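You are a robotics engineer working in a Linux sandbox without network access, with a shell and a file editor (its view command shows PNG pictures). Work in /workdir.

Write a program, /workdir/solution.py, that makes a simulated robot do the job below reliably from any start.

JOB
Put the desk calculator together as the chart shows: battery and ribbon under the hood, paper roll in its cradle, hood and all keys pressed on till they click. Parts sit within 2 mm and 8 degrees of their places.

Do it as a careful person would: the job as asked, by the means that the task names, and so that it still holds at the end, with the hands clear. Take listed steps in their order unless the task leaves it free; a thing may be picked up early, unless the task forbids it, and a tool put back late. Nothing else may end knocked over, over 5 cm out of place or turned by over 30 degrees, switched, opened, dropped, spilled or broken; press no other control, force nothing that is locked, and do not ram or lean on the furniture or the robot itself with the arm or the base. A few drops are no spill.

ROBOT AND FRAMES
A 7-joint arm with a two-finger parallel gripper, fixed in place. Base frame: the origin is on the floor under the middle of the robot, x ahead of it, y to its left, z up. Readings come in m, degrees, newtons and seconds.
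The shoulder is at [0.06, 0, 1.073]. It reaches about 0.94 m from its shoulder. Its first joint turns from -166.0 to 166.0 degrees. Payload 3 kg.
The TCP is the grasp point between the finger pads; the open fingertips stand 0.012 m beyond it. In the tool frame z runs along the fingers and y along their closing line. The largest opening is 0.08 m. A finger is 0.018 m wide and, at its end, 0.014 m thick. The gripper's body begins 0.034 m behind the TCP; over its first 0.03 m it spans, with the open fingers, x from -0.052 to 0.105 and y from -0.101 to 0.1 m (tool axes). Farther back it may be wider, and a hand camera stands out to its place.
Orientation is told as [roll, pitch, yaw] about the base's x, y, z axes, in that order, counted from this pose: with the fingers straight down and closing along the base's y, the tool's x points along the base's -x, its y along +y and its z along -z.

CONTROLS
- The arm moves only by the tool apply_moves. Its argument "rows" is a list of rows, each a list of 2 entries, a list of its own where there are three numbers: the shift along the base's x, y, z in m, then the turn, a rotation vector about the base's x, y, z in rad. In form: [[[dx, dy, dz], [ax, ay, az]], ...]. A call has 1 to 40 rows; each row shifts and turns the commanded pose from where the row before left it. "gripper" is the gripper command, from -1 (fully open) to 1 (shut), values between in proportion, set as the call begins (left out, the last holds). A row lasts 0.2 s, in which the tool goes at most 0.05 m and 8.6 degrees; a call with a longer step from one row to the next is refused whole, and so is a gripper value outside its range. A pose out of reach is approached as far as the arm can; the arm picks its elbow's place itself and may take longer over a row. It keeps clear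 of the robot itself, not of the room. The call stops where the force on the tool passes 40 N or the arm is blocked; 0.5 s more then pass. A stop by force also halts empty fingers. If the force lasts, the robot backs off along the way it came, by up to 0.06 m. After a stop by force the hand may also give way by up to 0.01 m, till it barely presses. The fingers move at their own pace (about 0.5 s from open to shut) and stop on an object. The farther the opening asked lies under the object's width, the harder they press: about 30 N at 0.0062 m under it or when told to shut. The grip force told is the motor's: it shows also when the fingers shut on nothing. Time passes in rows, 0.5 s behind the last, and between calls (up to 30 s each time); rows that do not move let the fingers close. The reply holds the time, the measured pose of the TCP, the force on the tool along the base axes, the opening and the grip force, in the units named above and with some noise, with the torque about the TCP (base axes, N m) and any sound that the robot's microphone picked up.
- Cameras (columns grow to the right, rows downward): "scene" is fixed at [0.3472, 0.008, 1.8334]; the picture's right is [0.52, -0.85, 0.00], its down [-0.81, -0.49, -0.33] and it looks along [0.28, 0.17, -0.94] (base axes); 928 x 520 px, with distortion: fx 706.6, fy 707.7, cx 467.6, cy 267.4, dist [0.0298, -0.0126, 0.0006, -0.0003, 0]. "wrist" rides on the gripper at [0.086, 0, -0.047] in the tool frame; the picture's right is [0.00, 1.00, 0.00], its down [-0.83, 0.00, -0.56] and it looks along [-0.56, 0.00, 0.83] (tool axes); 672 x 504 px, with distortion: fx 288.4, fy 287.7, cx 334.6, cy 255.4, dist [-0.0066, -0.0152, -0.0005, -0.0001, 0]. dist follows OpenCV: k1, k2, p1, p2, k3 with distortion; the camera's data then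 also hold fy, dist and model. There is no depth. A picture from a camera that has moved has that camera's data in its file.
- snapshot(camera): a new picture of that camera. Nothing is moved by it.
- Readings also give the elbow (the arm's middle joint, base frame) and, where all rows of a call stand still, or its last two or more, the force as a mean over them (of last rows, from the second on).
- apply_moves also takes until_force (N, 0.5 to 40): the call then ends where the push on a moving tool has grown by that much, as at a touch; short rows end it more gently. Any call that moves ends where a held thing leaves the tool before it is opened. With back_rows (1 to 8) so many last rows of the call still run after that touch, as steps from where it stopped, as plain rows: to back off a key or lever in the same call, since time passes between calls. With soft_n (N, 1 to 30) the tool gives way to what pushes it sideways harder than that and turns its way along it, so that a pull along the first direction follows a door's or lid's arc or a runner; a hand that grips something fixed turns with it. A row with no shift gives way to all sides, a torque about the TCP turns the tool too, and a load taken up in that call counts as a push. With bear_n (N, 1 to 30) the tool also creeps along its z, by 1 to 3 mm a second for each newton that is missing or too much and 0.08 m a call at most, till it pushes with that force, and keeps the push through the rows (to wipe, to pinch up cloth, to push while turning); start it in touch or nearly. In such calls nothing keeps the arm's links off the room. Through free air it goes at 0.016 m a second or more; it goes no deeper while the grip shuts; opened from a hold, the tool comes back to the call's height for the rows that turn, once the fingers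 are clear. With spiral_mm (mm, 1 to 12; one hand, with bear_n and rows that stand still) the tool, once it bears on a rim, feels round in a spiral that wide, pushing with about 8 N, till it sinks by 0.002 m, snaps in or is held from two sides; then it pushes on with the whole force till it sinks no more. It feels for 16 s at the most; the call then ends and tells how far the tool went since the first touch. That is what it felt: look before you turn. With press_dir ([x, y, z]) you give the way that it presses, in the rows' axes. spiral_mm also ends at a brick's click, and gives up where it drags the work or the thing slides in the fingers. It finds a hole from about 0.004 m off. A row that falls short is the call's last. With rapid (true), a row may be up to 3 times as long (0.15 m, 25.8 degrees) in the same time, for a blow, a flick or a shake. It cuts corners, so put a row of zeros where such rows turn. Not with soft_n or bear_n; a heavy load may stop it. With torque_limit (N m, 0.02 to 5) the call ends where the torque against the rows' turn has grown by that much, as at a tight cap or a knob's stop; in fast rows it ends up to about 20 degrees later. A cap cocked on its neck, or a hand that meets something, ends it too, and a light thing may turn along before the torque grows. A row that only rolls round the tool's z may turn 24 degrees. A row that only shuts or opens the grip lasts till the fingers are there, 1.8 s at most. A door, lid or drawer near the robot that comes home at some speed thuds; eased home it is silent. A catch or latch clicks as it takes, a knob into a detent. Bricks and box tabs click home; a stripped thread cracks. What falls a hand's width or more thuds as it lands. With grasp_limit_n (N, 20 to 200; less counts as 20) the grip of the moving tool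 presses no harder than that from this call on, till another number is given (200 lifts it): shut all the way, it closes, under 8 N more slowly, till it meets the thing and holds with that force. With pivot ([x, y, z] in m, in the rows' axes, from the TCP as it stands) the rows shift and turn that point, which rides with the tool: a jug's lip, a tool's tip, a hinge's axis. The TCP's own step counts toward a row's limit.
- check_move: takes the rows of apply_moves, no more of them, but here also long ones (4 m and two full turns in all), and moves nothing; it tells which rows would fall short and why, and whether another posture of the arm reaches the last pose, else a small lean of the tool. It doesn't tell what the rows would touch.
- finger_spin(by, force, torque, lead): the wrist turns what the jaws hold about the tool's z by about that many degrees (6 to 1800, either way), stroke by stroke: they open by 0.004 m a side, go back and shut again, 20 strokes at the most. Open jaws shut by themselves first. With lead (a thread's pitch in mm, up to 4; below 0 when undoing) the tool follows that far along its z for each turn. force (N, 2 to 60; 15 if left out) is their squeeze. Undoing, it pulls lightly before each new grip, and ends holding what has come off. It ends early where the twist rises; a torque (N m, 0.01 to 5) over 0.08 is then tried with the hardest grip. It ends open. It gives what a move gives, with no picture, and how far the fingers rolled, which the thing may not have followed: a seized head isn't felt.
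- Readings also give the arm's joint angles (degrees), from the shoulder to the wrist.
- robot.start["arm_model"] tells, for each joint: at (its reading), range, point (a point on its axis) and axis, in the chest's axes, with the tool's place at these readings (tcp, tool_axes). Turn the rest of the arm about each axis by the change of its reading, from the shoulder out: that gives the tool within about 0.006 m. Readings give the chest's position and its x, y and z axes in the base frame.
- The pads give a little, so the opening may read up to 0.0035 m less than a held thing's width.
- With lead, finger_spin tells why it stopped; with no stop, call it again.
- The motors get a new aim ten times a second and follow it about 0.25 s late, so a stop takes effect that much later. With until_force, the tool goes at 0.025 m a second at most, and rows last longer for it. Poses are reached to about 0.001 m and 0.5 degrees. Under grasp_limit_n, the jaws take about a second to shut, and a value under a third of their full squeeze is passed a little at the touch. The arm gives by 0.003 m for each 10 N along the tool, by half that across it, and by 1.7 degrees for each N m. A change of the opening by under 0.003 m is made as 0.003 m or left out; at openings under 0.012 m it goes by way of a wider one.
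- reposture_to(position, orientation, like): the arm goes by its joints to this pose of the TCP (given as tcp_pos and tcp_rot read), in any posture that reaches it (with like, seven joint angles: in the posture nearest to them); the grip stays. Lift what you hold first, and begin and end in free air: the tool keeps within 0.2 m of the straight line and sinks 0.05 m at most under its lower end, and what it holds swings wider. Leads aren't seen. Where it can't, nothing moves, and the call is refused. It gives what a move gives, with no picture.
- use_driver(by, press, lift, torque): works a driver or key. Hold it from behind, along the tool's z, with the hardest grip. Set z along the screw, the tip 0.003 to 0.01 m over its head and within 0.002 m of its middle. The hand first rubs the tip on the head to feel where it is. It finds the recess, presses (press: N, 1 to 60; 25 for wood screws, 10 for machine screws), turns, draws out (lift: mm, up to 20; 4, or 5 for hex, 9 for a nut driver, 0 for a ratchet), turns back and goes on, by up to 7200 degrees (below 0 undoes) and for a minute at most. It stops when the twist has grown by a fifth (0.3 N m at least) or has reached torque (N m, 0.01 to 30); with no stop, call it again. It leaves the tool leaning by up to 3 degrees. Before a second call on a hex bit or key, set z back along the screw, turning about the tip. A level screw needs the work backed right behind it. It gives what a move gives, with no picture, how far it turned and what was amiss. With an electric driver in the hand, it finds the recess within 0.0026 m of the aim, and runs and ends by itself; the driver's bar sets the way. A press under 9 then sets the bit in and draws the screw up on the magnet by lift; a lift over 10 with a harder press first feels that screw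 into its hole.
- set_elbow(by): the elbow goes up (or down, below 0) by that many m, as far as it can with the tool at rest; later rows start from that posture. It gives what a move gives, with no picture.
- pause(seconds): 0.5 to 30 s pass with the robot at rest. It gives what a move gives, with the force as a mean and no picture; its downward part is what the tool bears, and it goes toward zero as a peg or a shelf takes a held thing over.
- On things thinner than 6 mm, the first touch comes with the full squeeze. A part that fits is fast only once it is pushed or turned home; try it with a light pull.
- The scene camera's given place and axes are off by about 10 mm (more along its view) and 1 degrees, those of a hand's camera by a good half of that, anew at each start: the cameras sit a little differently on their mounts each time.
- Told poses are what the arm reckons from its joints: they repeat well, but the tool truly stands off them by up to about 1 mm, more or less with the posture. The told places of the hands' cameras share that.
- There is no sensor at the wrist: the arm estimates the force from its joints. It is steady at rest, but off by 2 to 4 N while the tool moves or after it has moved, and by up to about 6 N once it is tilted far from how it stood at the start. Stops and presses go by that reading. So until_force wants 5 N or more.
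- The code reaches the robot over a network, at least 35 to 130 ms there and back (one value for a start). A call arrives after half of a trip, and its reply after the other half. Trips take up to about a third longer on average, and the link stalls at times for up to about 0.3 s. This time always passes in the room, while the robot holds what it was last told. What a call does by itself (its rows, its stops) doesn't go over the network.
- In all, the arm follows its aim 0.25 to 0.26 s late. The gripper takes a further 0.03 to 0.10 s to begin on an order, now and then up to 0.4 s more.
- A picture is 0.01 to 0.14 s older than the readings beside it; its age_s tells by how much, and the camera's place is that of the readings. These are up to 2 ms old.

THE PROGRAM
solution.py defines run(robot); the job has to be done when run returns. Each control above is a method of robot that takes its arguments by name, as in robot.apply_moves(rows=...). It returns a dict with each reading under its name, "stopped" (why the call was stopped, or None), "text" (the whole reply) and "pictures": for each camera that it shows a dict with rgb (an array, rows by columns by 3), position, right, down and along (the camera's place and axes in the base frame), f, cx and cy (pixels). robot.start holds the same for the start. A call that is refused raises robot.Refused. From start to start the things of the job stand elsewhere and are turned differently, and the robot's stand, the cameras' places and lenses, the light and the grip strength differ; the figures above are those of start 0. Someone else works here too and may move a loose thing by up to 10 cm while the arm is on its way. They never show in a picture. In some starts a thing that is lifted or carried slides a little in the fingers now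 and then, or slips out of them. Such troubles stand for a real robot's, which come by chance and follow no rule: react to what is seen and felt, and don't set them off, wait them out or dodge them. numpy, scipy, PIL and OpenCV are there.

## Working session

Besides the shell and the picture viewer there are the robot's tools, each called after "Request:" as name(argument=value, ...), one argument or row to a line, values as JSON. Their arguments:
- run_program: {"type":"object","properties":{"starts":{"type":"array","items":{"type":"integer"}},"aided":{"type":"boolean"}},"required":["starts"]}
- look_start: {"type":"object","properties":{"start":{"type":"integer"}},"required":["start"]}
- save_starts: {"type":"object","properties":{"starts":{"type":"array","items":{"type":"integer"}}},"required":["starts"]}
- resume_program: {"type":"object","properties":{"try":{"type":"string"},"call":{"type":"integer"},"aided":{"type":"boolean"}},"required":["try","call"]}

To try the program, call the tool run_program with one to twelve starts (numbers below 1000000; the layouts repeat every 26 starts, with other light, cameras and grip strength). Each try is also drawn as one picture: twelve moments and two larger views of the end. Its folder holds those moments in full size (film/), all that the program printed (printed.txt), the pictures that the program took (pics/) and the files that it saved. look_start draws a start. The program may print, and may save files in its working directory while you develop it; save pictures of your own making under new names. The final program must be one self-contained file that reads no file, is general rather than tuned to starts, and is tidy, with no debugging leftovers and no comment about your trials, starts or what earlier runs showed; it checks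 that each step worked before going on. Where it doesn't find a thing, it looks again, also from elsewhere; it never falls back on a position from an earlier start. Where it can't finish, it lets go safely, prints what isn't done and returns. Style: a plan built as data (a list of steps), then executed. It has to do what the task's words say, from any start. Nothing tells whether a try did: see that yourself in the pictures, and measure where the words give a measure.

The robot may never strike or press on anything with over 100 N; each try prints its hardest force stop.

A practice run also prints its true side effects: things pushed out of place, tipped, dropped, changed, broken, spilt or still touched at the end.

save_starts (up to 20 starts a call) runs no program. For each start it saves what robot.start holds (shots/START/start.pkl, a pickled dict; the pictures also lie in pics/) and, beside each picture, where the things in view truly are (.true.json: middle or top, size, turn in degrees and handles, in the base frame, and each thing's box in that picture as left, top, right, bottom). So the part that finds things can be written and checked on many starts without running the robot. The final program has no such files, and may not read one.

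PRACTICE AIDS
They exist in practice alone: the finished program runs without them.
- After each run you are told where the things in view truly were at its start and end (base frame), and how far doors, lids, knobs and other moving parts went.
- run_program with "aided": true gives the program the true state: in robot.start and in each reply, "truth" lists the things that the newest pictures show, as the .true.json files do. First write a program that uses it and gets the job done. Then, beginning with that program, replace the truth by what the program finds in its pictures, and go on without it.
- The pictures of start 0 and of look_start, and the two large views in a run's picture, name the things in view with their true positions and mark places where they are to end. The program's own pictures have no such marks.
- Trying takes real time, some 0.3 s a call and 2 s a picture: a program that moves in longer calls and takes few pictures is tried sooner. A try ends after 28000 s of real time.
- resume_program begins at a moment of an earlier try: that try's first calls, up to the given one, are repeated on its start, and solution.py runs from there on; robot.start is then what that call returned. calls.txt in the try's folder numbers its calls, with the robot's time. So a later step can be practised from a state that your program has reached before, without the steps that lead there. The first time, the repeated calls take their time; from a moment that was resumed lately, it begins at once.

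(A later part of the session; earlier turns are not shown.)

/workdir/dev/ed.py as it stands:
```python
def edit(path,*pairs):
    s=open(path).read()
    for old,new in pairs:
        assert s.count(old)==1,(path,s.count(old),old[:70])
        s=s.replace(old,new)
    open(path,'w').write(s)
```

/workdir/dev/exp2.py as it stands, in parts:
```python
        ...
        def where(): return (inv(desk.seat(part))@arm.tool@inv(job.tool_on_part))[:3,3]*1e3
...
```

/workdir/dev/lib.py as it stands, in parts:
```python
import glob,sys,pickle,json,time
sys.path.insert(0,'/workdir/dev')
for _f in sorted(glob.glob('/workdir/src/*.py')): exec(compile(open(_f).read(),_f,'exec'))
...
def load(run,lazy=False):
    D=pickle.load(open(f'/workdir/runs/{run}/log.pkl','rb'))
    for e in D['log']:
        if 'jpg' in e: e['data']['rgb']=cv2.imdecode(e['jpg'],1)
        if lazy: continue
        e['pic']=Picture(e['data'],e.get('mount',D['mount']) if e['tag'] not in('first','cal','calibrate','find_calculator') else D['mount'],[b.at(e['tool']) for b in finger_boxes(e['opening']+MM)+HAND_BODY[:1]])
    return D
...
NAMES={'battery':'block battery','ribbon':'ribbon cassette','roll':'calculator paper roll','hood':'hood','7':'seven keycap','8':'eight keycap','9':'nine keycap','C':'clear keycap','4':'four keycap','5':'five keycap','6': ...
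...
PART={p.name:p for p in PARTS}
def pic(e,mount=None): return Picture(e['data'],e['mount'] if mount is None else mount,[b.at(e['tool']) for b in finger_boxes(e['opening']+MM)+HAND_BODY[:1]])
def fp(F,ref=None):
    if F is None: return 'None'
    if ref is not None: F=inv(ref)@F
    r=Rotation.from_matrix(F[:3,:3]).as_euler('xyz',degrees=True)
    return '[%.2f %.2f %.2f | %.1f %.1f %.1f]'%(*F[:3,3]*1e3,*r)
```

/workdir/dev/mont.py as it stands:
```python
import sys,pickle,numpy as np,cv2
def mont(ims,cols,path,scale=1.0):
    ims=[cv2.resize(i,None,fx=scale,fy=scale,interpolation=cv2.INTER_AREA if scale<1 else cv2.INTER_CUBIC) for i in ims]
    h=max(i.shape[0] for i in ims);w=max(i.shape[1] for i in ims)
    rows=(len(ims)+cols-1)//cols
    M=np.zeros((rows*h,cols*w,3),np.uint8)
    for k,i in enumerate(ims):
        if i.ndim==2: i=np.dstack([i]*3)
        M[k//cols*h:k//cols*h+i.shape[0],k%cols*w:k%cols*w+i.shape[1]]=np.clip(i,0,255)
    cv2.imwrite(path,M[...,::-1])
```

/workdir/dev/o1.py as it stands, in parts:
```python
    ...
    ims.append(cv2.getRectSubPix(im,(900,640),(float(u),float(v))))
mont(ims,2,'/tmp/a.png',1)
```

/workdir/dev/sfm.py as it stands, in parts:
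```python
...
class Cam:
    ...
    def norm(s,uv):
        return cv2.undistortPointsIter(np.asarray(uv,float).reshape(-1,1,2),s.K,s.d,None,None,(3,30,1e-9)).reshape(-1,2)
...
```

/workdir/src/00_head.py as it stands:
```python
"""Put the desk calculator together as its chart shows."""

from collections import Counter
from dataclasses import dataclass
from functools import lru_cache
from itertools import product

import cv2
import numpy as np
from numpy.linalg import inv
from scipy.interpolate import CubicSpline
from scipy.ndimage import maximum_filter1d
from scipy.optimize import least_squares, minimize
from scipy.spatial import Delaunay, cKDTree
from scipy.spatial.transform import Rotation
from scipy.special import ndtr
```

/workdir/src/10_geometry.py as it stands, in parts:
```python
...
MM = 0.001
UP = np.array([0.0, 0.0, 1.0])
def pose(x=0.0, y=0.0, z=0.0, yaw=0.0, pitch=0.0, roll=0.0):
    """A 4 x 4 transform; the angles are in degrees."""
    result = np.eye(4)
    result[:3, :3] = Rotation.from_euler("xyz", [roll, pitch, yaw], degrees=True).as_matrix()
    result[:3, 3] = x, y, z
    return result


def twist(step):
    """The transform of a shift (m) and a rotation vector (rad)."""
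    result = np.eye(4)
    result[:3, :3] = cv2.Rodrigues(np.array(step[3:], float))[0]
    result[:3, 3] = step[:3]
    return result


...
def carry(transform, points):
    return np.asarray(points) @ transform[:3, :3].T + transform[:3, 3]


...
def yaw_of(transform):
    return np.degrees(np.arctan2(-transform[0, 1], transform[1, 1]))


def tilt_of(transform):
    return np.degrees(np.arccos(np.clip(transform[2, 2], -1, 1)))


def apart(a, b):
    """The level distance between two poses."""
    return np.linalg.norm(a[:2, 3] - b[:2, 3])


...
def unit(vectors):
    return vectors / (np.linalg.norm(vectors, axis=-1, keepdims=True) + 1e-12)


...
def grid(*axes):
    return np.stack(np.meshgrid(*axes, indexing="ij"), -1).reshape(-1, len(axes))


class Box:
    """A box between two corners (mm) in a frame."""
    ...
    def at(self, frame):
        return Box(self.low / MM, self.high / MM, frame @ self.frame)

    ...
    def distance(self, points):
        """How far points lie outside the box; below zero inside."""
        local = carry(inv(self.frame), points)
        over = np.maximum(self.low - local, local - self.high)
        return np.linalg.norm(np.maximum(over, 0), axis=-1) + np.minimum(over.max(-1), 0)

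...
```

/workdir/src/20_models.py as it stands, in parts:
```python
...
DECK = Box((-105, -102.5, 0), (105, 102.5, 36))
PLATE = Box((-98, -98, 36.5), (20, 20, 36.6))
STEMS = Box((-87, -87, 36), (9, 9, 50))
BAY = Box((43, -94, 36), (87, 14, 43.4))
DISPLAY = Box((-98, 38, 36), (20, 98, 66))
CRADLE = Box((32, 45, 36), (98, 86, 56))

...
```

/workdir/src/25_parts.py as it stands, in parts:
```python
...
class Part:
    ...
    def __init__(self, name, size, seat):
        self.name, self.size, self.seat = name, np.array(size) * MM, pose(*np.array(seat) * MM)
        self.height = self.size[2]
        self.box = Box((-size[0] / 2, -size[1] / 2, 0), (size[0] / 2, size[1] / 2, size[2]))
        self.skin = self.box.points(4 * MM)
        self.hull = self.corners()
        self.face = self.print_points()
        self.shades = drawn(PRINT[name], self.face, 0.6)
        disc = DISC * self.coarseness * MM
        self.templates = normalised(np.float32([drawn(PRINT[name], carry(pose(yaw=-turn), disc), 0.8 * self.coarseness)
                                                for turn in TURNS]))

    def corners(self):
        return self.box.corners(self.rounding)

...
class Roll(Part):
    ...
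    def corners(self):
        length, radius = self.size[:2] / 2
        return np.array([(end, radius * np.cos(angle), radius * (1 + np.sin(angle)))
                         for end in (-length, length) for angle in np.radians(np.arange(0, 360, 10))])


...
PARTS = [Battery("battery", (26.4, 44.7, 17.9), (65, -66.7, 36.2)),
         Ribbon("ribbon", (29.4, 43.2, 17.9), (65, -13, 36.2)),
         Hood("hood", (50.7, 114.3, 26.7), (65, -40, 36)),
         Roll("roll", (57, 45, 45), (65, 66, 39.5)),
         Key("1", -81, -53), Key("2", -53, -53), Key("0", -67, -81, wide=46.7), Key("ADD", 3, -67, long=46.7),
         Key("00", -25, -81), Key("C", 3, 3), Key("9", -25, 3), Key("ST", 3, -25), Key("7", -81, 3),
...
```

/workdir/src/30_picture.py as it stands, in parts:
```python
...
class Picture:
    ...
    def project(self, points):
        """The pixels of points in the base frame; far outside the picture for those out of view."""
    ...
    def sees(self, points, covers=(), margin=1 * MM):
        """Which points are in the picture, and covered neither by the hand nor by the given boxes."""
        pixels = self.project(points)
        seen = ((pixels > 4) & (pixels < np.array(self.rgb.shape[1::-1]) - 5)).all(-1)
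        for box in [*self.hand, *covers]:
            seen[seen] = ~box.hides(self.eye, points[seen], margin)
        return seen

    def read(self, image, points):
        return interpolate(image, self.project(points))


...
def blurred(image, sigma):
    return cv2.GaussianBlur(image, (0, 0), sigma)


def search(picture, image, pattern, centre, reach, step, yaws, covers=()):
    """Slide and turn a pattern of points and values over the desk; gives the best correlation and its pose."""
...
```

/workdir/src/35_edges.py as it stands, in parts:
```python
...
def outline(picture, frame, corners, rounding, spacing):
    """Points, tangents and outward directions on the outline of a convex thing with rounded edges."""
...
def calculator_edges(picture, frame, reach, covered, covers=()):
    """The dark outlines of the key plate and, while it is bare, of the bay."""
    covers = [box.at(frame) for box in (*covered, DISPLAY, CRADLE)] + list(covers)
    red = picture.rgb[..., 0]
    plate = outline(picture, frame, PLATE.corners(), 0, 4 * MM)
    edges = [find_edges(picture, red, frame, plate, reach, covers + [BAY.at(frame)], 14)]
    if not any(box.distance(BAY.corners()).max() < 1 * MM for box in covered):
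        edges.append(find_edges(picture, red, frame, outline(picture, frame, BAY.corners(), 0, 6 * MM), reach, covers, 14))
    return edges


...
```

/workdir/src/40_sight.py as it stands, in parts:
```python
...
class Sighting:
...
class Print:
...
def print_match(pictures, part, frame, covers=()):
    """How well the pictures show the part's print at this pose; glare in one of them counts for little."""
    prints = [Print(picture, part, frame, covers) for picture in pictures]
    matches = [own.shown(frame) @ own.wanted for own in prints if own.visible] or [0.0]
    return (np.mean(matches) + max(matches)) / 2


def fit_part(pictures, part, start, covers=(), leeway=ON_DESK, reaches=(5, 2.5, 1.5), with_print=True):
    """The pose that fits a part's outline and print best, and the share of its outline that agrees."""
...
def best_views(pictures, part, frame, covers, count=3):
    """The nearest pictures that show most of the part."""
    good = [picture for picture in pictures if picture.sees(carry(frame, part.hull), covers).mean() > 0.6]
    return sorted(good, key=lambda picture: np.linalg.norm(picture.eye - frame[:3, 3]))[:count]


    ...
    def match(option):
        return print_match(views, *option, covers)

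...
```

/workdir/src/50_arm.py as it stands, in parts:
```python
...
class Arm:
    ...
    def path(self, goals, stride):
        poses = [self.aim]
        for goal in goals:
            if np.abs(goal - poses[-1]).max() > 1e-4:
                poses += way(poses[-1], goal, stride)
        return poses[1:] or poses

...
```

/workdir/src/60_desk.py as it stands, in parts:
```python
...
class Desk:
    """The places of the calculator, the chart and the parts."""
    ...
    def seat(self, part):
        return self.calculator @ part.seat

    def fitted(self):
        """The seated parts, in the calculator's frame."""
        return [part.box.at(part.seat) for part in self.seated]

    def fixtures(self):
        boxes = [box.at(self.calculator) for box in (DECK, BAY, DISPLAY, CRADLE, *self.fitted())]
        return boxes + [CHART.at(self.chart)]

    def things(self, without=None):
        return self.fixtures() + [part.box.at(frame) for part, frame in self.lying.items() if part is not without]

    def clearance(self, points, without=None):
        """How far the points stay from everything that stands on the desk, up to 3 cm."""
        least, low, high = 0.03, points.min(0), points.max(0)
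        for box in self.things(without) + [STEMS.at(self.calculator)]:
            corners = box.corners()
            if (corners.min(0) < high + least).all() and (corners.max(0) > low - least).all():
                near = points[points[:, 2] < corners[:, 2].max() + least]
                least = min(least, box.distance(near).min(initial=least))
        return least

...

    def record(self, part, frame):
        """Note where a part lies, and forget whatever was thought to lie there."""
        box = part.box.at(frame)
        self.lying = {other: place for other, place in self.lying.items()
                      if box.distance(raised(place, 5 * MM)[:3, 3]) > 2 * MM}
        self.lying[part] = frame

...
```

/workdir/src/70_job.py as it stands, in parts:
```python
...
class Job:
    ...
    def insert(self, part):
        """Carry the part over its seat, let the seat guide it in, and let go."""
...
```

```bash
cd /workdir && python3 - <<'EOF'
import sys; sys.path.insert(0,'dev')
from ed import edit
edit('src/00_head.py',('from scipy.spatial import Delaunay','from scipy.spatial import ConvexHull, Delaunay'))
edit('src/20_models.py',
('STEMS = Box((-87, -87, 36), (9, 9, 50))\n','STEM = [Box((-5, -5, -5), (5, 5, 0)), Box((-2, -2, 0), (2, 2, 9))]  # about the seat of its key\n'),
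('DISPLAY = Box((-98, 38, 36), (20, 98, 66))\n','DISPLAY = [Box((-98, 0, -21), (20, 42.5, 0), pose(0, 40 * MM, 36 * MM, roll=45)), Box((-98, 70, 36), (20, 98, 66))]\n'))
edit('src/35_edges.py',('(*covered, DISPLAY, CRADLE)','(*covered, *DISPLAY, CRADLE)'))
edit('src/60_desk.py',('(DECK, BAY, DISPLAY, CRADLE, *self.fitted())','(DECK, BAY, *DISPLAY, CRADLE, *self.fitted())'),
('''    def clearance(self, points, without=None):''','''    def stems(self):
        bare = [part for part in PARTS if isinstance(part, Key) and part not in self.seated]
        return [box.at(self.seat(key)) for key in bare for box in STEM]

    def clearance(self, points, without=None):'''),
('self.things(without) + [STEMS.at(self.calculator)]','self.things(without) + self.stems()'))
EOF
cat > src/45_strays.py <<'EOF'

# ---------------------------------------------------------------- finding a part that lies anyhow

CUBE_TURNS = [twist(np.r_[0, 0, 0, turn]) for turn in Rotation.create_group("O").as_rotvec()]
ANYHOW = np.array([0.01, 0.01, 0.01, 0.2, 0.2, 0.2])
DIRECTIONS = 8


def edge_maps(picture):
    """For each of several directions, how clearly an edge runs that way near each pixel."""
    image = blurred(picture.off_wood, 0.9)
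    dx, dy = cv2.Sobel(image, -1, 1, 0) / 8, cv2.Sobel(image, -1, 0, 1) / 8
    across = np.array([np.linalg.norm(dy * np.cos(angle) - dx * np.sin(angle), axis=2)
                       for angle in np.arange(DIRECTIONS) * np.pi / DIRECTIONS], np.float32)
    ceiling = cv2.dilate(across.max(0), np.ones((5, 5))) + 1.5
    clearness = np.maximum(across - 1.2 * np.roll(across, DIRECTIONS // 2, 0), 0) / ceiling
    return np.array([blurred(cv2.dilate(layer, np.ones((3, 3))), 1.5) for layer in clearness])


@lru_cache(maxsize=None)
def edge_pieces(part):
    """Short pieces of a part's edges: their places from its middle, their spans, and the faces on either side."""
    hull, pieces = ConvexHull(part.hull), []
    normals = hull.equations[:, :3]
    for (face, corner), other in np.ndenumerate(hull.neighbors):
        if face < other and normals[face] @ normals[other] < 0.999:
            start, end = part.hull[np.delete(hull.simplices[face], corner)]
            count = int(8 * np.linalg.norm(end - start) / part.size.sum()) + 1
            first = start + part.rounding * unit(normals[face] + normals[other]) - part.middle[:3, 3]
            pieces += [(first + (end - start) * (k + 0.5) / count, (end - start) / count, normals[face], normals[other])
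                       for k in range(count)]
    return np.array(pieces).transpose(1, 0, 2)


def outline_scores(picture, maps, part, turn, middles):
    """How well the picture's edges follow the outline of the turned part, for many places of its middle."""
    places, spans, left, right = edge_pieces(part) @ turn[:3, :3].T
    to_eye = picture.eye - middles
    on_outline = (to_eye @ left.T > (places * left).sum(1)) != (to_eye @ right.T > (places * right).sum(1))
    which, piece = np.nonzero(on_outline)
    ends = [picture.project(middles[which] + (places + side * spans)[piece]) for side in (-0.5, 0.5)]
    run = ends[1] - ends[0]
    column, row = np.clip((ends[0] + ends[1]) / 2 + 0.5, 0, np.array(maps.shape[:0:-1]) - 1).astype(int).T
    direction = np.round(np.arctan2(run[:, 1], run[:, 0]) * DIRECTIONS / np.pi).astype(int) % DIRECTIONS
    length = np.hypot(*run.T)
    return np.bincount(which, maps[direction, row, column] * length) / np.bincount(which, length)


def ways_to_lie(part):
    """One turn of the part for each kind of face that it can lie on, with how high it then stands."""
    ways = {}
    for turn in (pose(), pose(roll=90), pose(pitch=90)):
        ways.setdefault(round(np.abs(turn[2, :3]) @ part.size, 4), turn)
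    return [(turn, height) for height, turn in ways.items()]


def sweep(pictures, part, resting_places, covers):
    """The poses at which the part's outline fits the pictures best; resting_places gives middles for a height."""
    maps, found = [edge_maps(picture) for picture in pictures], []
    for way_up, height in ways_to_lie(part):
        middles = resting_places(height)
        seen = np.array([picture.sees(middles + UP * height / 2, covers, 0)
                         & (np.linalg.norm(middles - picture.eye, axis=1) < 0.36) for picture in pictures])
        middles, seen = middles[seen.sum(0) > 1], seen[:, seen.sum(0) > 1]
        sides = np.abs(way_up[:2, :3]) @ part.size
        for yaw in np.linspace(0, 90 if np.ptp(sides) < MM else 180, int(np.clip(sides.sum() / MM / 3.5, 6, 30)), False):
            turn = pose(yaw=yaw) @ way_up
            total, count = np.full(len(middles), 0.3), np.ones(len(middles))
            for picture, own_maps, own in zip(pictures, maps, seen):
                own = own & (total / count > 0.27)
                total[own] += outline_scores(picture, own_maps, part, turn, middles[own])
                count[own] += 1
            scores = total / count
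            found += [Sighting(part, pose(*middles[k]) @ turn @ inv(part.middle), scores[k]) for k in np.argsort(-scores)[:30]]
    best = []
    for guess in sorted(found, key=lambda sighting: -sighting.score):
        rivals = [other for other in best if apart(other.frame @ part.middle, guess.frame @ part.middle) < part.size.min() / 2]
        if len(rivals) < 2 and all(abs(tilt_of(other.frame) - tilt_of(guess.frame)) > 45 for other in rivals):
            best.append(guess)
        if len(best) == 20:
            break
    return best


def fit_anyhow(pictures, part, frame, covers):
    """Fit a part in any attitude, and tell by its print which way round it lies."""
    views = best_views(pictures, part, frame, covers, 5)
    if len(views) < 2:
        return Sighting(part, frame, 0.0)
    frame, share = fit_part(views, part, frame, covers, ANYHOW, (8, 5, 2.5, 1.5), with_print=False)
    options = [frame @ part.middle @ turn @ inv(part.middle) for turn in CUBE_TURNS
               if np.allclose(np.abs(turn[:3, :3]) @ part.size, part.size)]

    def merit(option):
        if not part.printed:
            return option[2, 2]
        facing = [view for view in views if unit(view.eye - carry(option, part.height * UP)) @ option[:3, 2] > 0.25]
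        return print_match(facing, part, option, covers) if facing else 0.35

    return Sighting(part, max(options, key=merit), share)
EOF
python3 - <<'EOF'
import sys; sys.path.insert(0,'/workdir/dev')
from ed import edit
edit('/workdir/src/25_parts.py',('        self.height = self.size[2]\n','        self.height, self.middle = self.size[2], pose(z=self.size[2] / 2)\n'))
edit('/workdir/src/60_desk.py',('''    def record(self, part, frame):''','''    def resting_places(self, part, spots, height):
        """Where the middle of a part that stands so high may be over the given spots: on the desk or the calculator."""
        on_deck = spots[DECK.at(self.calculator).distance(np.c_[spots, np.full(len(spots), self.level)]) < 1 * MM]
        middles = np.concatenate([np.c_[own, np.full(len(own), self.level + floor + height / 2)] for own, floor in
                                  [(spots, 0)] + [(on_deck, floor) for floor in np.arange(36.5, 68, 3) * MM]])
        room = np.min([box.distance(middles) for box in self.things(part)], 0)
        support = np.min([room] + [box.distance(middles) for box in self.stems()], 0)
        borne = (support < height / 2 + 4 * MM) | (np.arange(len(middles)) < len(spots))
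        return middles[borne & (room > part.size.min() / 2 - 2.5 * MM)]

    def hunt(self, pictures, part, middle, reach):
        """Search the pictures for a part by its outline alone, however it lies; gives the best sighting."""
        axis = np.arange(-reach, reach, max(2.5 * MM, part.size.min() / 7))
        spots, covers = middle[:2] + grid(axis, axis), self.things(part)
        guesses = sweep(pictures, part, lambda height: self.resting_places(part, spots, height), covers)
        return [fit_anyhow(pictures, part, guess.frame, covers) for guess in guesses], guesses

    def record(self, part, frame):'''))
EOF
cat > dev/d2.py <<'EOF'
exec(open('dev/lib.py').read())
S=pickle.load(open('dev/strays.pkl','rb')); ims=[]
def drawbox(im,P,box,col,k):
    c=box.corners(); uv=(P.project(c)*k+(k-1)/2)
    for i in range(8):
        for j in range(i):
            if bin(i^j).count('1')==1: cv2.line(im,tuple((uv[i]*16).astype(int)),tuple((uv[j]*16).astype(int)),col,1,cv2.LINE_AA,4)
for k in eval(sys.argv[1]):
    s=S[k]; part=PART[s['name']]; d=Desk(); e=s['log'][0]
    d.calculator,d.chart=s['calc'],s['chart']; d.seated=[PART[n] for n in e['seated']]; d.lying={PART[n]:f for n,f in e['lying'].items() if n!=part.name}
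    for e in s['log']: e['data']['rgb']=cv2.imdecode(e['jpg'],1)
    P=[pic(e) for e in s['log']]; t0=time.time()
    R,G=d.hunt(P,part,s['log'][0]['tool'][:3,3],0.17); t1=time.time()
    T={t['name']:t for e in s['log'] for t in e['truth']}
    out=[]
    order=sorted(range(len(R)),key=lambda i:-R[i].score)
    for i in order[:int(sys.argv[2])]:
        r=R[i]; c=(r.frame@part.middle)[:3,3]
        n,t=min(T.items(),key=lambda kv:np.linalg.norm(kv[1]['centre']-c)); dd=np.linalg.norm(t['centre']-c)*1e3
        out.append('%s%.2f(#%d %.2f %s)'%('*' if n.startswith(NAMES[part.name]) and dd<6 else '',r.score,i,G[i].score,'%s d%.0f t%.0f/%d'%(n[:4],dd,tilt_of(r.frame),t['tilt']) if dd<6 else 'at %d,%d,%d'%tuple(carry(inv(d.calculator),c)*1e3)))
    print(k,part.name,'%.0fs'%(t1-t0),*out,flush=True)
EOF
python3 dev/d2.py "[2,3,4,5,6,11,12,13,37,36]" 5
```

```text
2 ST 5s 0.92(#11 0.34 at -104,-51,42) 0.91(#3 0.42 at -104,-51,42) *0.90(#0 0.50 subt d1 t15/17) 0.61(#1 0.46 at 0,21,42) 0.57(#6 0.37 at -103,-51,40)
3 8 5s 0.81(#0 0.47 at -103,-51,42) 0.74(#2 0.43 subt d1 t164/17) 0.61(#1 0.44 at 0,21,42) 0.56(#3 0.42 subt d3 t79/17) 0.56(#4 0.42 at 25,31,44)
4 ADD 8s *0.97(#0 0.54 add  d1 t90/90) 0.87(#1 0.50 at 12,26,42) 0.86(#4 0.42 at 12,28,40) 0.85(#17 0.38 at 12,28,40) 0.78(#11 0.40 at 19,30,41)
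5 4 5s *0.88(#1 0.49 four d1 t89/90) 0.85(#2 0.48 at -113,-113,9) 0.72(#5 0.41 at -87,-97,45) 0.72(#4 0.46 at -81,-70,45) 0.71(#9 0.39 at 5,23,42)
6 2 5s *0.97(#1 0.49 two  d1 t17/17) 0.93(#4 0.43 four d2 t90/90) 0.82(#0 0.51 subt d1 t166/17) 0.80(#3 0.44 at -113,-113,10) 0.73(#7 0.43 at 25,31,43)
11 5 4s *0.93(#0 0.57 five d1 t2/0) *0.62(#1 0.46 five d2 t95/0) 0.51(#10 0.36 at -16,208,7) 0.45(#13 0.34 at 0,202,12) 0.44(#19 0.32 at -25,0,55)
12 6 4s 0.93(#18 0.37 five d1 t1/0) 0.92(#0 0.52 five d1 t1/0) *0.84(#1 0.48 six  d1 t1/0) 0.74(#5 0.41 five d4 t89/0) *0.54(#3 0.43 six  d3 t87/0)
13 7 4s 0.78(#0 0.45 six  d1 t177/0) 0.77(#2 0.42 five d1 t159/29) *0.69(#1 0.43 seve d2 t94/90) 0.50(#15 0.32 five d4 t99/29) 0.48(#16 0.31 six  d3 t85/0)
37 C 3s *0.94(#0 0.51 clea d2 t91/90) 0.68(#6 0.41 at -290,158,8) *0.66(#1 0.44 clea d4 t163/90) 0.61(#13 0.38 at -284,130,14) 0.58(#7 0.41 at -299,160,5)
36 0 5s 0.80(#1 0.44 nine d6 t162/0) 0.77(#7 0.40 at -26,2,57) 0.72(#13 0.39 at -11,0,63) 0.72(#3 0.43 at -10,0,63) 0.68(#5 0.41 at 17,1,66)
```

```bash
cd /workdir && cat > /tmp/t.py <<'EOF'
exec(open('dev/lib.py').read())
S=pickle.load(open('dev/strays.pkl','rb')); s=S[36]
for e in s['log']: e['data']['rgb']=cv2.imdecode(e['jpg'],1)
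P=[pic(e) for e in s['log']]; C=s['calc']
U=[(314,187),((929-605)/.9,(621-454)/.9),((1512-1210)/.9,(601-454)/.9)]
r=least_squares(lambda p:np.concatenate([Q.project(carry(C,p*MM))-u for Q,u in zip(P,U)]),[200,0,10.]); print(r.x,r.fun)
part=PART['0']; d=Desk(); e=s['log'][0]
d.calculator,d.chart=s['calc'],s['chart']; d.seated=[PART[n] for n in e['seated']]; d.lying={PART[n]:f for n,f in e['lying'].items() if n!=part.name}
R,G=d.hunt(P,part,carry(C,r.x*MM),0.03)
for a,g in list(zip(R,G))[:4]: print(round(a.score,2),round(g.score,2),fp(a.frame,C),fp(g.frame,C))
M=edge_maps(P[0]); print(M.max(),M.mean())
im=np.concatenate([s['log'][0]['data']['rgb'],cv2.applyColorMap((M.max(0)*255).astype(np.uint8),cv2.COLORMAP_JET)[...,::-1]],1); cv2.imwrite('/tmp/a.png',im[...,::-1])
EOF
python3 /tmp/t.py
```

```text
[234.38912236  -3.09936413  12.33149598] [ 0.22634019 -0.36496672  0.59529227 -0.05033356 -0.32460097  0.38426357]
0.61 0.54 [239.15 0.99 10.79 | -84.3 0.2 127.4] [228.95 -7.59 9.26 | 90.1 0.1 129.5]
0.15 0.44 [235.12 -2.24 19.50 | -167.8 0.8 133.0] [234.38 -3.13 -0.10 | 0.1 0.1 124.8]
0.59 0.4 [239.17 1.00 10.76 | -84.5 0.1 127.5] [223.66 -2.27 9.25 | 90.1 0.1 129.5]
0.37 0.37 [230.96 -12.22 13.65 | -102.9 1.3 -53.0] [234.23 -16.45 9.28 | 90.1 0.1 129.5]
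0.87916714 0.11339389
```

View /tmp/a.png

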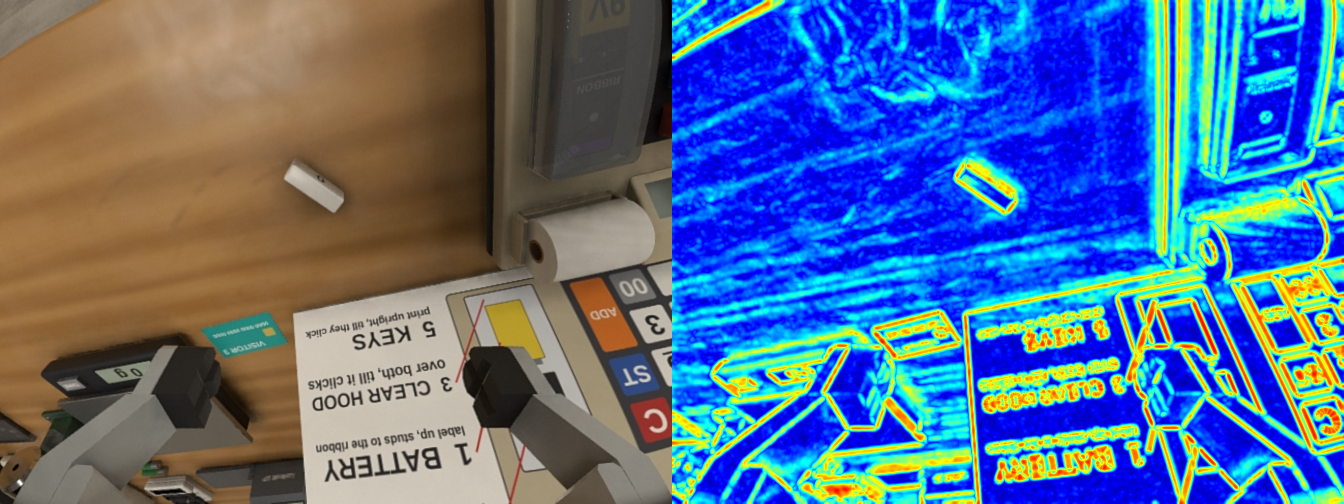

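```bash
cd /workdir && cat >> /tmp/t.py <<'EOF'
g=G[0].frame
up=np.abs(g[2,:3])>0.7
for name,lw in (('free',ANYHOW),('flat',np.r_[np.where(up,0.001,0.01),np.where(up,0.3,0.01)])):
  for re in ((8,5,2.5,1.5),(4,2.5,1.5),(3,2,1.5,1.5)):
    f,sh=fit_part(P,part,g,[],lw,re,False); print(name,re,fp(f,C),round(sh,2))
ims=[]
for Q,e in zip(P,s['log']):
    k=8; im=cv2.resize(e['data']['rgb'],None,fx=k,fy=k,interpolation=cv2.INTER_CUBIC)
    for p in Q.project(carry(f,outline(Q,f,part.hull,part.rounding,0.002)[0]))*k+(k-1)/2: cv2.circle(im,tuple(p.astype(int)),2,(0,255,0),-1)
    u,v=Q.project(f[:3,3])*k; ims.append(cv2.getRectSubPix(im,(600,600),(float(u),float(v))))
mont(ims,3,'/tmp/a.png',1)
EOF
python3 /tmp/t.py | tail -6
```

```text
free (8, 5, 2.5, 1.5) [228.00 -7.53 12.19 | 95.7 0.2 127.4] 0.61
free (4, 2.5, 1.5) [228.41 -7.15 9.93 | 90.6 -0.0 127.4] 0.94
free (3, 2, 1.5, 1.5) [228.41 -7.15 9.94 | 90.7 -0.0 127.4] 0.94
flat (8, 5, 2.5, 1.5) [228.41 -7.15 9.89 | 90.4 0.0 127.4] 0.94
flat (4, 2.5, 1.5) [228.41 -7.16 9.87 | 90.4 0.1 127.4] 0.94
flat (3, 2, 1.5, 1.5) [228.41 -7.15 9.88 | 90.4 0.0 127.4] 0.94
```

View /tmp/a.png

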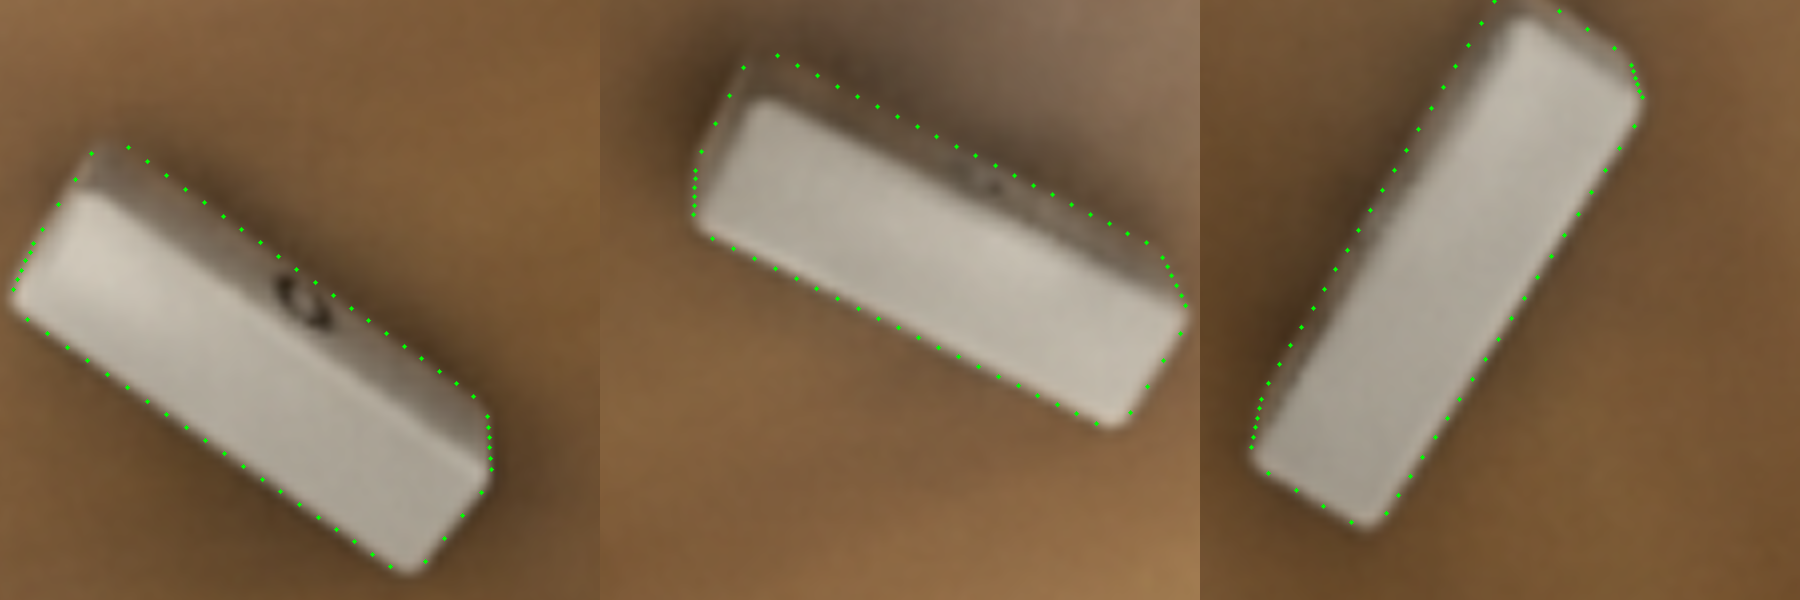

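```bash
cd /workdir && cat > dev/s1.py <<'EOF'
import re,glob,sys,numpy as np,collections
R=collections.defaultdict(list)
for f in sorted(sum([glob.glob(f'runs/{p}*/dev.txt') for p in sys.argv[1:]],[])):
    T=open(f).read().split('\n'); ctx=''
    for i,l in enumerate(T):
        if re.match(r'\s+(inspect|review)',l): ctx=l.split()[0].split(':')[0]
        m=re.search(r"sits_right \('(\S+)', (\w+)",l)
        if m:
            v=[float(x) for x in re.findall(r'-?\d+\.?\d*',T[i-1].split('fit_part')[1])]
            k=m[1] if m[1] in('battery','ribbon','hood','roll') else 'key'
            R[ctx,k].append(v+[m[2]=='True'])
            if m[2]!='True': print(f,ctx,m[1],v)
for k,v in sorted(R.items()):
    v=np.array(v); print(k,len(v),'mean',v[:,:3].mean(0).round(1),'off max %.1f'%np.hypot(v[:,0],v[:,1]).max(),'z',v[:,2].min(),v[:,2].max(),'yaw max',abs(v[:,5]).max(),'share min',v[:,6].min(),'print min',v[:,7].min())
EOF
python3 dev/s1.py 016 017; python3 - <<'EOF'
import pickle,glob,numpy as np
exec(open('/workdir/dev/lib.py').read())
for f in sorted(glob.glob('/workdir/runs/016*/log.pkl')):
    D=pickle.load(open(f,'rb')); T={}
    for e in D['log']:
        for t in e['truth'] or []: T[t['name']]=t
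    c=T['desk calculator']; C=pose(*c['centre'][:2],0.78,yaw_of(D['calc']))
    print(f[18:-8],*['%s %s'%(n,(carry(inv(C),T[NAMES[n]]['centre'])*1e3-PART[n].seat[:3,3]*1e3)[:2].round(1)) for n in('battery','ribbon','roll')])
EOF
```

```text
('inspect', 'battery') 12 mean [ 0.   0.  -0.1] off max 1.2 z -0.36 0.16 yaw max 0.4 share min 0.72 print min 0.95
('inspect', 'hood') 14 mean [ 0.3 -0.8  0.1] off max 1.8 z -0.21 0.36 yaw max 0.7 share min 0.53 print min -0.26
('inspect', 'key') 151 mean [0.1 0.1 0.1] off max 0.5 z -0.19 0.8 yaw max 5.3 share min 0.64 print min 0.91
('inspect', 'ribbon') 11 mean [ 0.2 -0.  -0.2] off max 1.0 z -0.88 0.13 yaw max 0.6 share min 0.41 print min 0.89
('inspect', 'roll') 13 mean [0.2 0.5 0.4] off max 1.4 z 0.18 0.57 yaw max 0.3 share min 0.92 print min -0.19
('review', 'hood') 10 mean [ 0.   0.2 -0.4] off max 1.1 z -0.95 0.06 yaw max 0.7 share min 0.67 print min -0.21
('review', 'key') 136 mean [-0.   0.1  0.3] off max 0.8 z -0.5 1.27 yaw max 5.1 share min 0.52 print min 0.88
('review', 'roll') 10 mean [0.5 0.7 0.1] off max 1.7 z -0.27 0.51 yaw max 0.5 share min 0.68 print min 0.02
start1 battery [0.7 1.2] ribbon [ 0.9 -1.4] roll [ 1.5 -0.2]
start10 battery [0.4 0.6] ribbon [-0. -0.] roll [1.8 0.2]
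start11 battery [1.6 1.3] ribbon [ 2.1 -0.4] roll [ 1.4 -0.4]
start12 battery [1.3 1.5] ribbon [241.2  28.7] roll [-370.6 -122. ]
start14 battery [1.4 1.6] ribbon [1.5 0.2] roll [ 2.3 -0.3]
start2 battery [0.7 1.8] ribbon [0.7 0.6] roll [0.7 0.3]
start3 battery [1.5 1.7] ribbon [ 0.8 -0.4] roll [ 0.7 -0.2]
start4 battery [ 0.1 -0.1] ribbon [ 1.7 -0.6] roll [ 1.  -0.3]
start5 battery [0.7 2.3] ribbon [ 0.7 -0.5] roll [ 2.2 -0.3]
start6 battery [0.6 0.8] ribbon [ 1.4 -1.3] roll [ 2.3 -0.4]
start7 battery [1.9 2.1] ribbon [0. 0.] roll [0.3 0.2]
start8 battery [1.6 0.3] ribbon [ 0.8 -0.4] roll [ 0.7 -0.2]
```

```bash
cd /workdir; ls; ls src dev; wc -l src/*.py; cat mk.sh; cat dev/ed.py; cat dev/hooks.py
```

```text
__pycache__
dev
mk.sh
pics
runs
shots
solution.py
src
start0
dev:
base.py
c1.py
c2.py
d1.py
d2.py
e1.py
e2.py
e3.py
e4.py
e5.py
ed.py
exp1.py
exp2.py
exp3.py
exp4.py
g1.py
g2.py
g3.py
g4.py
g5.py
g6.py
g7.py
g8.py
g9.py
h1.py
h2.py
hooks.py
k1.py
kin.py
lib.py
m1.py
mont.py
o1.py
p9.npy
r1.py
s1.py
sfm.py
strays.pkl
strokes.pkl
strokes.py
t1.py
t2.py
t3.py
t4.py
t5.py
t6.py
t7.py
t8.py
tops13.pkl
v1.py
v2.py
v3.py
v4.py

src:
00_head.py
10_geometry.py
20_models.py
25_parts.py
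30_picture.py
35_edges.py
40_sight.py
45_strays.py
50_arm.py
60_desk.py
70_job.py
80_plan.py
   16 src/00_head.py
   97 src/10_geometry.py
   32 src/20_models.py
  135 src/25_parts.py
  133 src/30_picture.py
  118 src/35_edges.py
  121 src/40_sight.py
  100 src/45_strays.py
  171 src/50_arm.py
  220 src/60_desk.py
  347 src/70_job.py
   52 src/80_plan.py
 1542 total
#!/bin/sh
cd /workdir; cat src/*.py > solution.py; for f in "$@"; do cat $f >> solution.py; done; python3 -m py_compile solution.py
def edit(path,*pairs):
    s=open(path).read()
    for old,new in pairs:
        assert s.count(old)==1,(path,s.count(old),old[:70])
        s=s.replace(old,new)
    open(path,'w').write(s)

# ======== dev hooks
import pickle,time,traceback,functools
LOG=[];OUT=open('dev.txt','w');JOB=[None];T0=time.time();CALLS=[0]
def say(*a):
    print(*a,file=OUT,flush=True)
def fp(F,ref=None):
    if F is None: return 'None'
    if ref is not None: F=inv(ref)@F
    r=Rotation.from_matrix(F[:3,:3]).as_euler('xyz',degrees=True)
    return '[%.2f %.2f %.2f | %.1f %.1f %.1f]'%(*F[:3,3]*1e3,*r)
def calc():
    j=JOB[0]; return j.desk.calculator if j is not None and j.desk.calculator is not None else np.eye(4)
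_send=Arm.follow
def send(self,rows,opening=None,**o):
    r=_send(self,rows,opening,**o); s=self.state; CALLS[0]+=1
    e=(inv(calc())@self.tool-inv(calc())@rows[-1])[:3,3]*1e3
    say('   #%d t%.0f n%d'%(CALLS[0],s['time_s'],len(rows)),'' if opening is None else 'op%.0f'%(opening*1e3),'uf' if 'until_force' in o else 'spiral' if o else '',fp(self.tool@FINGERS_DOWN,calc()),'e(%.1f %.1f %.1f)'%tuple(e),'w%.1f'%(s['width']*1e3),'F(%.0f %.0f %.0f)'%tuple(s.get('mean force',s['force'])),'q(%.0f %.0f %.0f)'%tuple(s['joint angles'][i] for i in (0,2,6)),s.get('heard',''),'TOUCH '+r[14:50] if r and "row's line" in r else r or '')
    return r
Arm.follow=send
def look(self):
    data=self.robot.snapshot(camera="wrist"); CALLS[0]+=1
    j=JOB[0]; d=dict(data['pictures']['wrist']); rgb=d.pop('rgb')
    LOG.append(dict(data=d,jpg=cv2.imencode('.png',np.asarray(rgb))[1],tool=self.tool,opening=self.opening,truth=data.get('truth'),tag='/'.join(STACK),mount=self.mount,calc=j.desk.calculator,held=j.held and j.held.name,hold=j.tool_on_part,seated=[p.name for p in j.desk.seated],lying={p.name:f for p,f in j.desk.lying.items()}))
    say('   #%d look %d'%(CALLS[0],len(LOG)-1))
    hand = finger_boxes(self.opening + 1 * MM) + HAND_BODY[:1]
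    return Picture(data['pictures']['wrist'], self.mount, [box.at(self.tool) for box in hand])
Arm.look=look
_ov=Arm.overview
def overview(self):
    CALLS[0]+=1; return _ov(self)
Arm.overview=overview
_st=Arm.straighten
def straighten(self):
    CALLS[0]+=1; _st(self); say('   #%d STRAIGHTEN'%CALLS[0],self.state['joint angles'],self.state['stopped'])
Arm.straighten=straighten
STACK=[]
def wrap(cls,name,show=None,stack=True):
    f=getattr(cls,name)
    @functools.wraps(f)
    def g(self,*a,**k):
        if cls is Job: JOB[0]=self
        label=name+''.join(':'+x.name for x in a if isinstance(x,Part))
        if stack: STACK.append(label); say(' '*len(STACK)+label,'real %.0f'%(time.time()-T0))
        try:
            r=f(self,*a,**k)
            if show: say('     ->',name,show(self,r,*a))
            return r
        except Trouble as t:
            say('     TROUBLE',label,t); raise
        finally:
            if stack: STACK.pop()
    setattr(cls,name,g)
for n in ('find_calculator','survey','install','set_down','insert','press','withdraw','approach','recover','find','inspect','review'):
    if hasattr(Job,n): wrap(Job,n)
wrap(Job,'calibrate',lambda j,r:(np.round(untwist(j.arm.mount)*[1e3,1e3,1e3,57.3,57.3,57.3],2),fp(j.desk.calculator),fp(j.desk.chart,j.desk.calculator)))
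wrap(Job,'pick',lambda j,r,*a:fp(j.tool_on_part@FINGERS_DOWN)+' from '+fp(j.origin))
wrap(Job,'plan_grip',lambda j,r,*a:(fp(r[0].tool@FINGERS_DOWN),r[0].true,round(r[1]*1e3)),False)
wrap(Job,'sits_right',lambda j,r,*a:(a[0].name,bool(r)),False)
wrap(Desk,'notice',lambda d,r,*a:' '.join('%s:%.2f'%(p.name,s.score) for p,s in r.items()),False)
INN=[0]
_n=Desk.notice
def notice(self,p,*a):
    INN[0]=1
    try: return _n(self,p,*a)
    finally: INN[0]=0
Desk.notice=notice
def wrapf(name,show):
    f=globals()[name]
    def g(*a,**k):
        r=f(*a,**k); t=show(r,*a)
        if t: say('     ->',name,t)
        return r
    globals()[name]=g
wrapf('fit_calculator',lambda r,p,s,*a:None if 'calibrate' in STACK else (fp(r[0],s),round(r[1],2),r[2]))
wrapf('fit_mount',lambda r,*a:'%.2f'%r[2])
wrapf('examine',lambda r,p,part,f,c:(r.part.name,round(float(r.score),2),fp(r.frame,f)) if STACK[-1][:4]=='appr' and not INN[0] else None)
wrapf('fit_part',lambda r,p,part,f,*a:(fp(r[0],f),round(r[1],2),round(float(print_match(p,part,r[0])),2)) if STACK and STACK[-1].split(':')[0] in('insert','install','inspect','review') else None)
PLAN=[Step(s.task,getattr(Job,s.action.__name__),s.arguments,s.vital) for s in PLAN]
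_run=run
def run(robot):
    try: _run(robot)
    except Exception: say(traceback.format_exc()); print(traceback.format_exc()[-600:])
    j=JOB[0]
    pickle.dump(dict(log=LOG,mount=j.arm.mount,calc=j.desk.calculator,chart=j.desk.chart),open('log.pkl','wb'))
    print('seated',len(j.desk.seated),'real %.0f'%(time.time()-T0))
```

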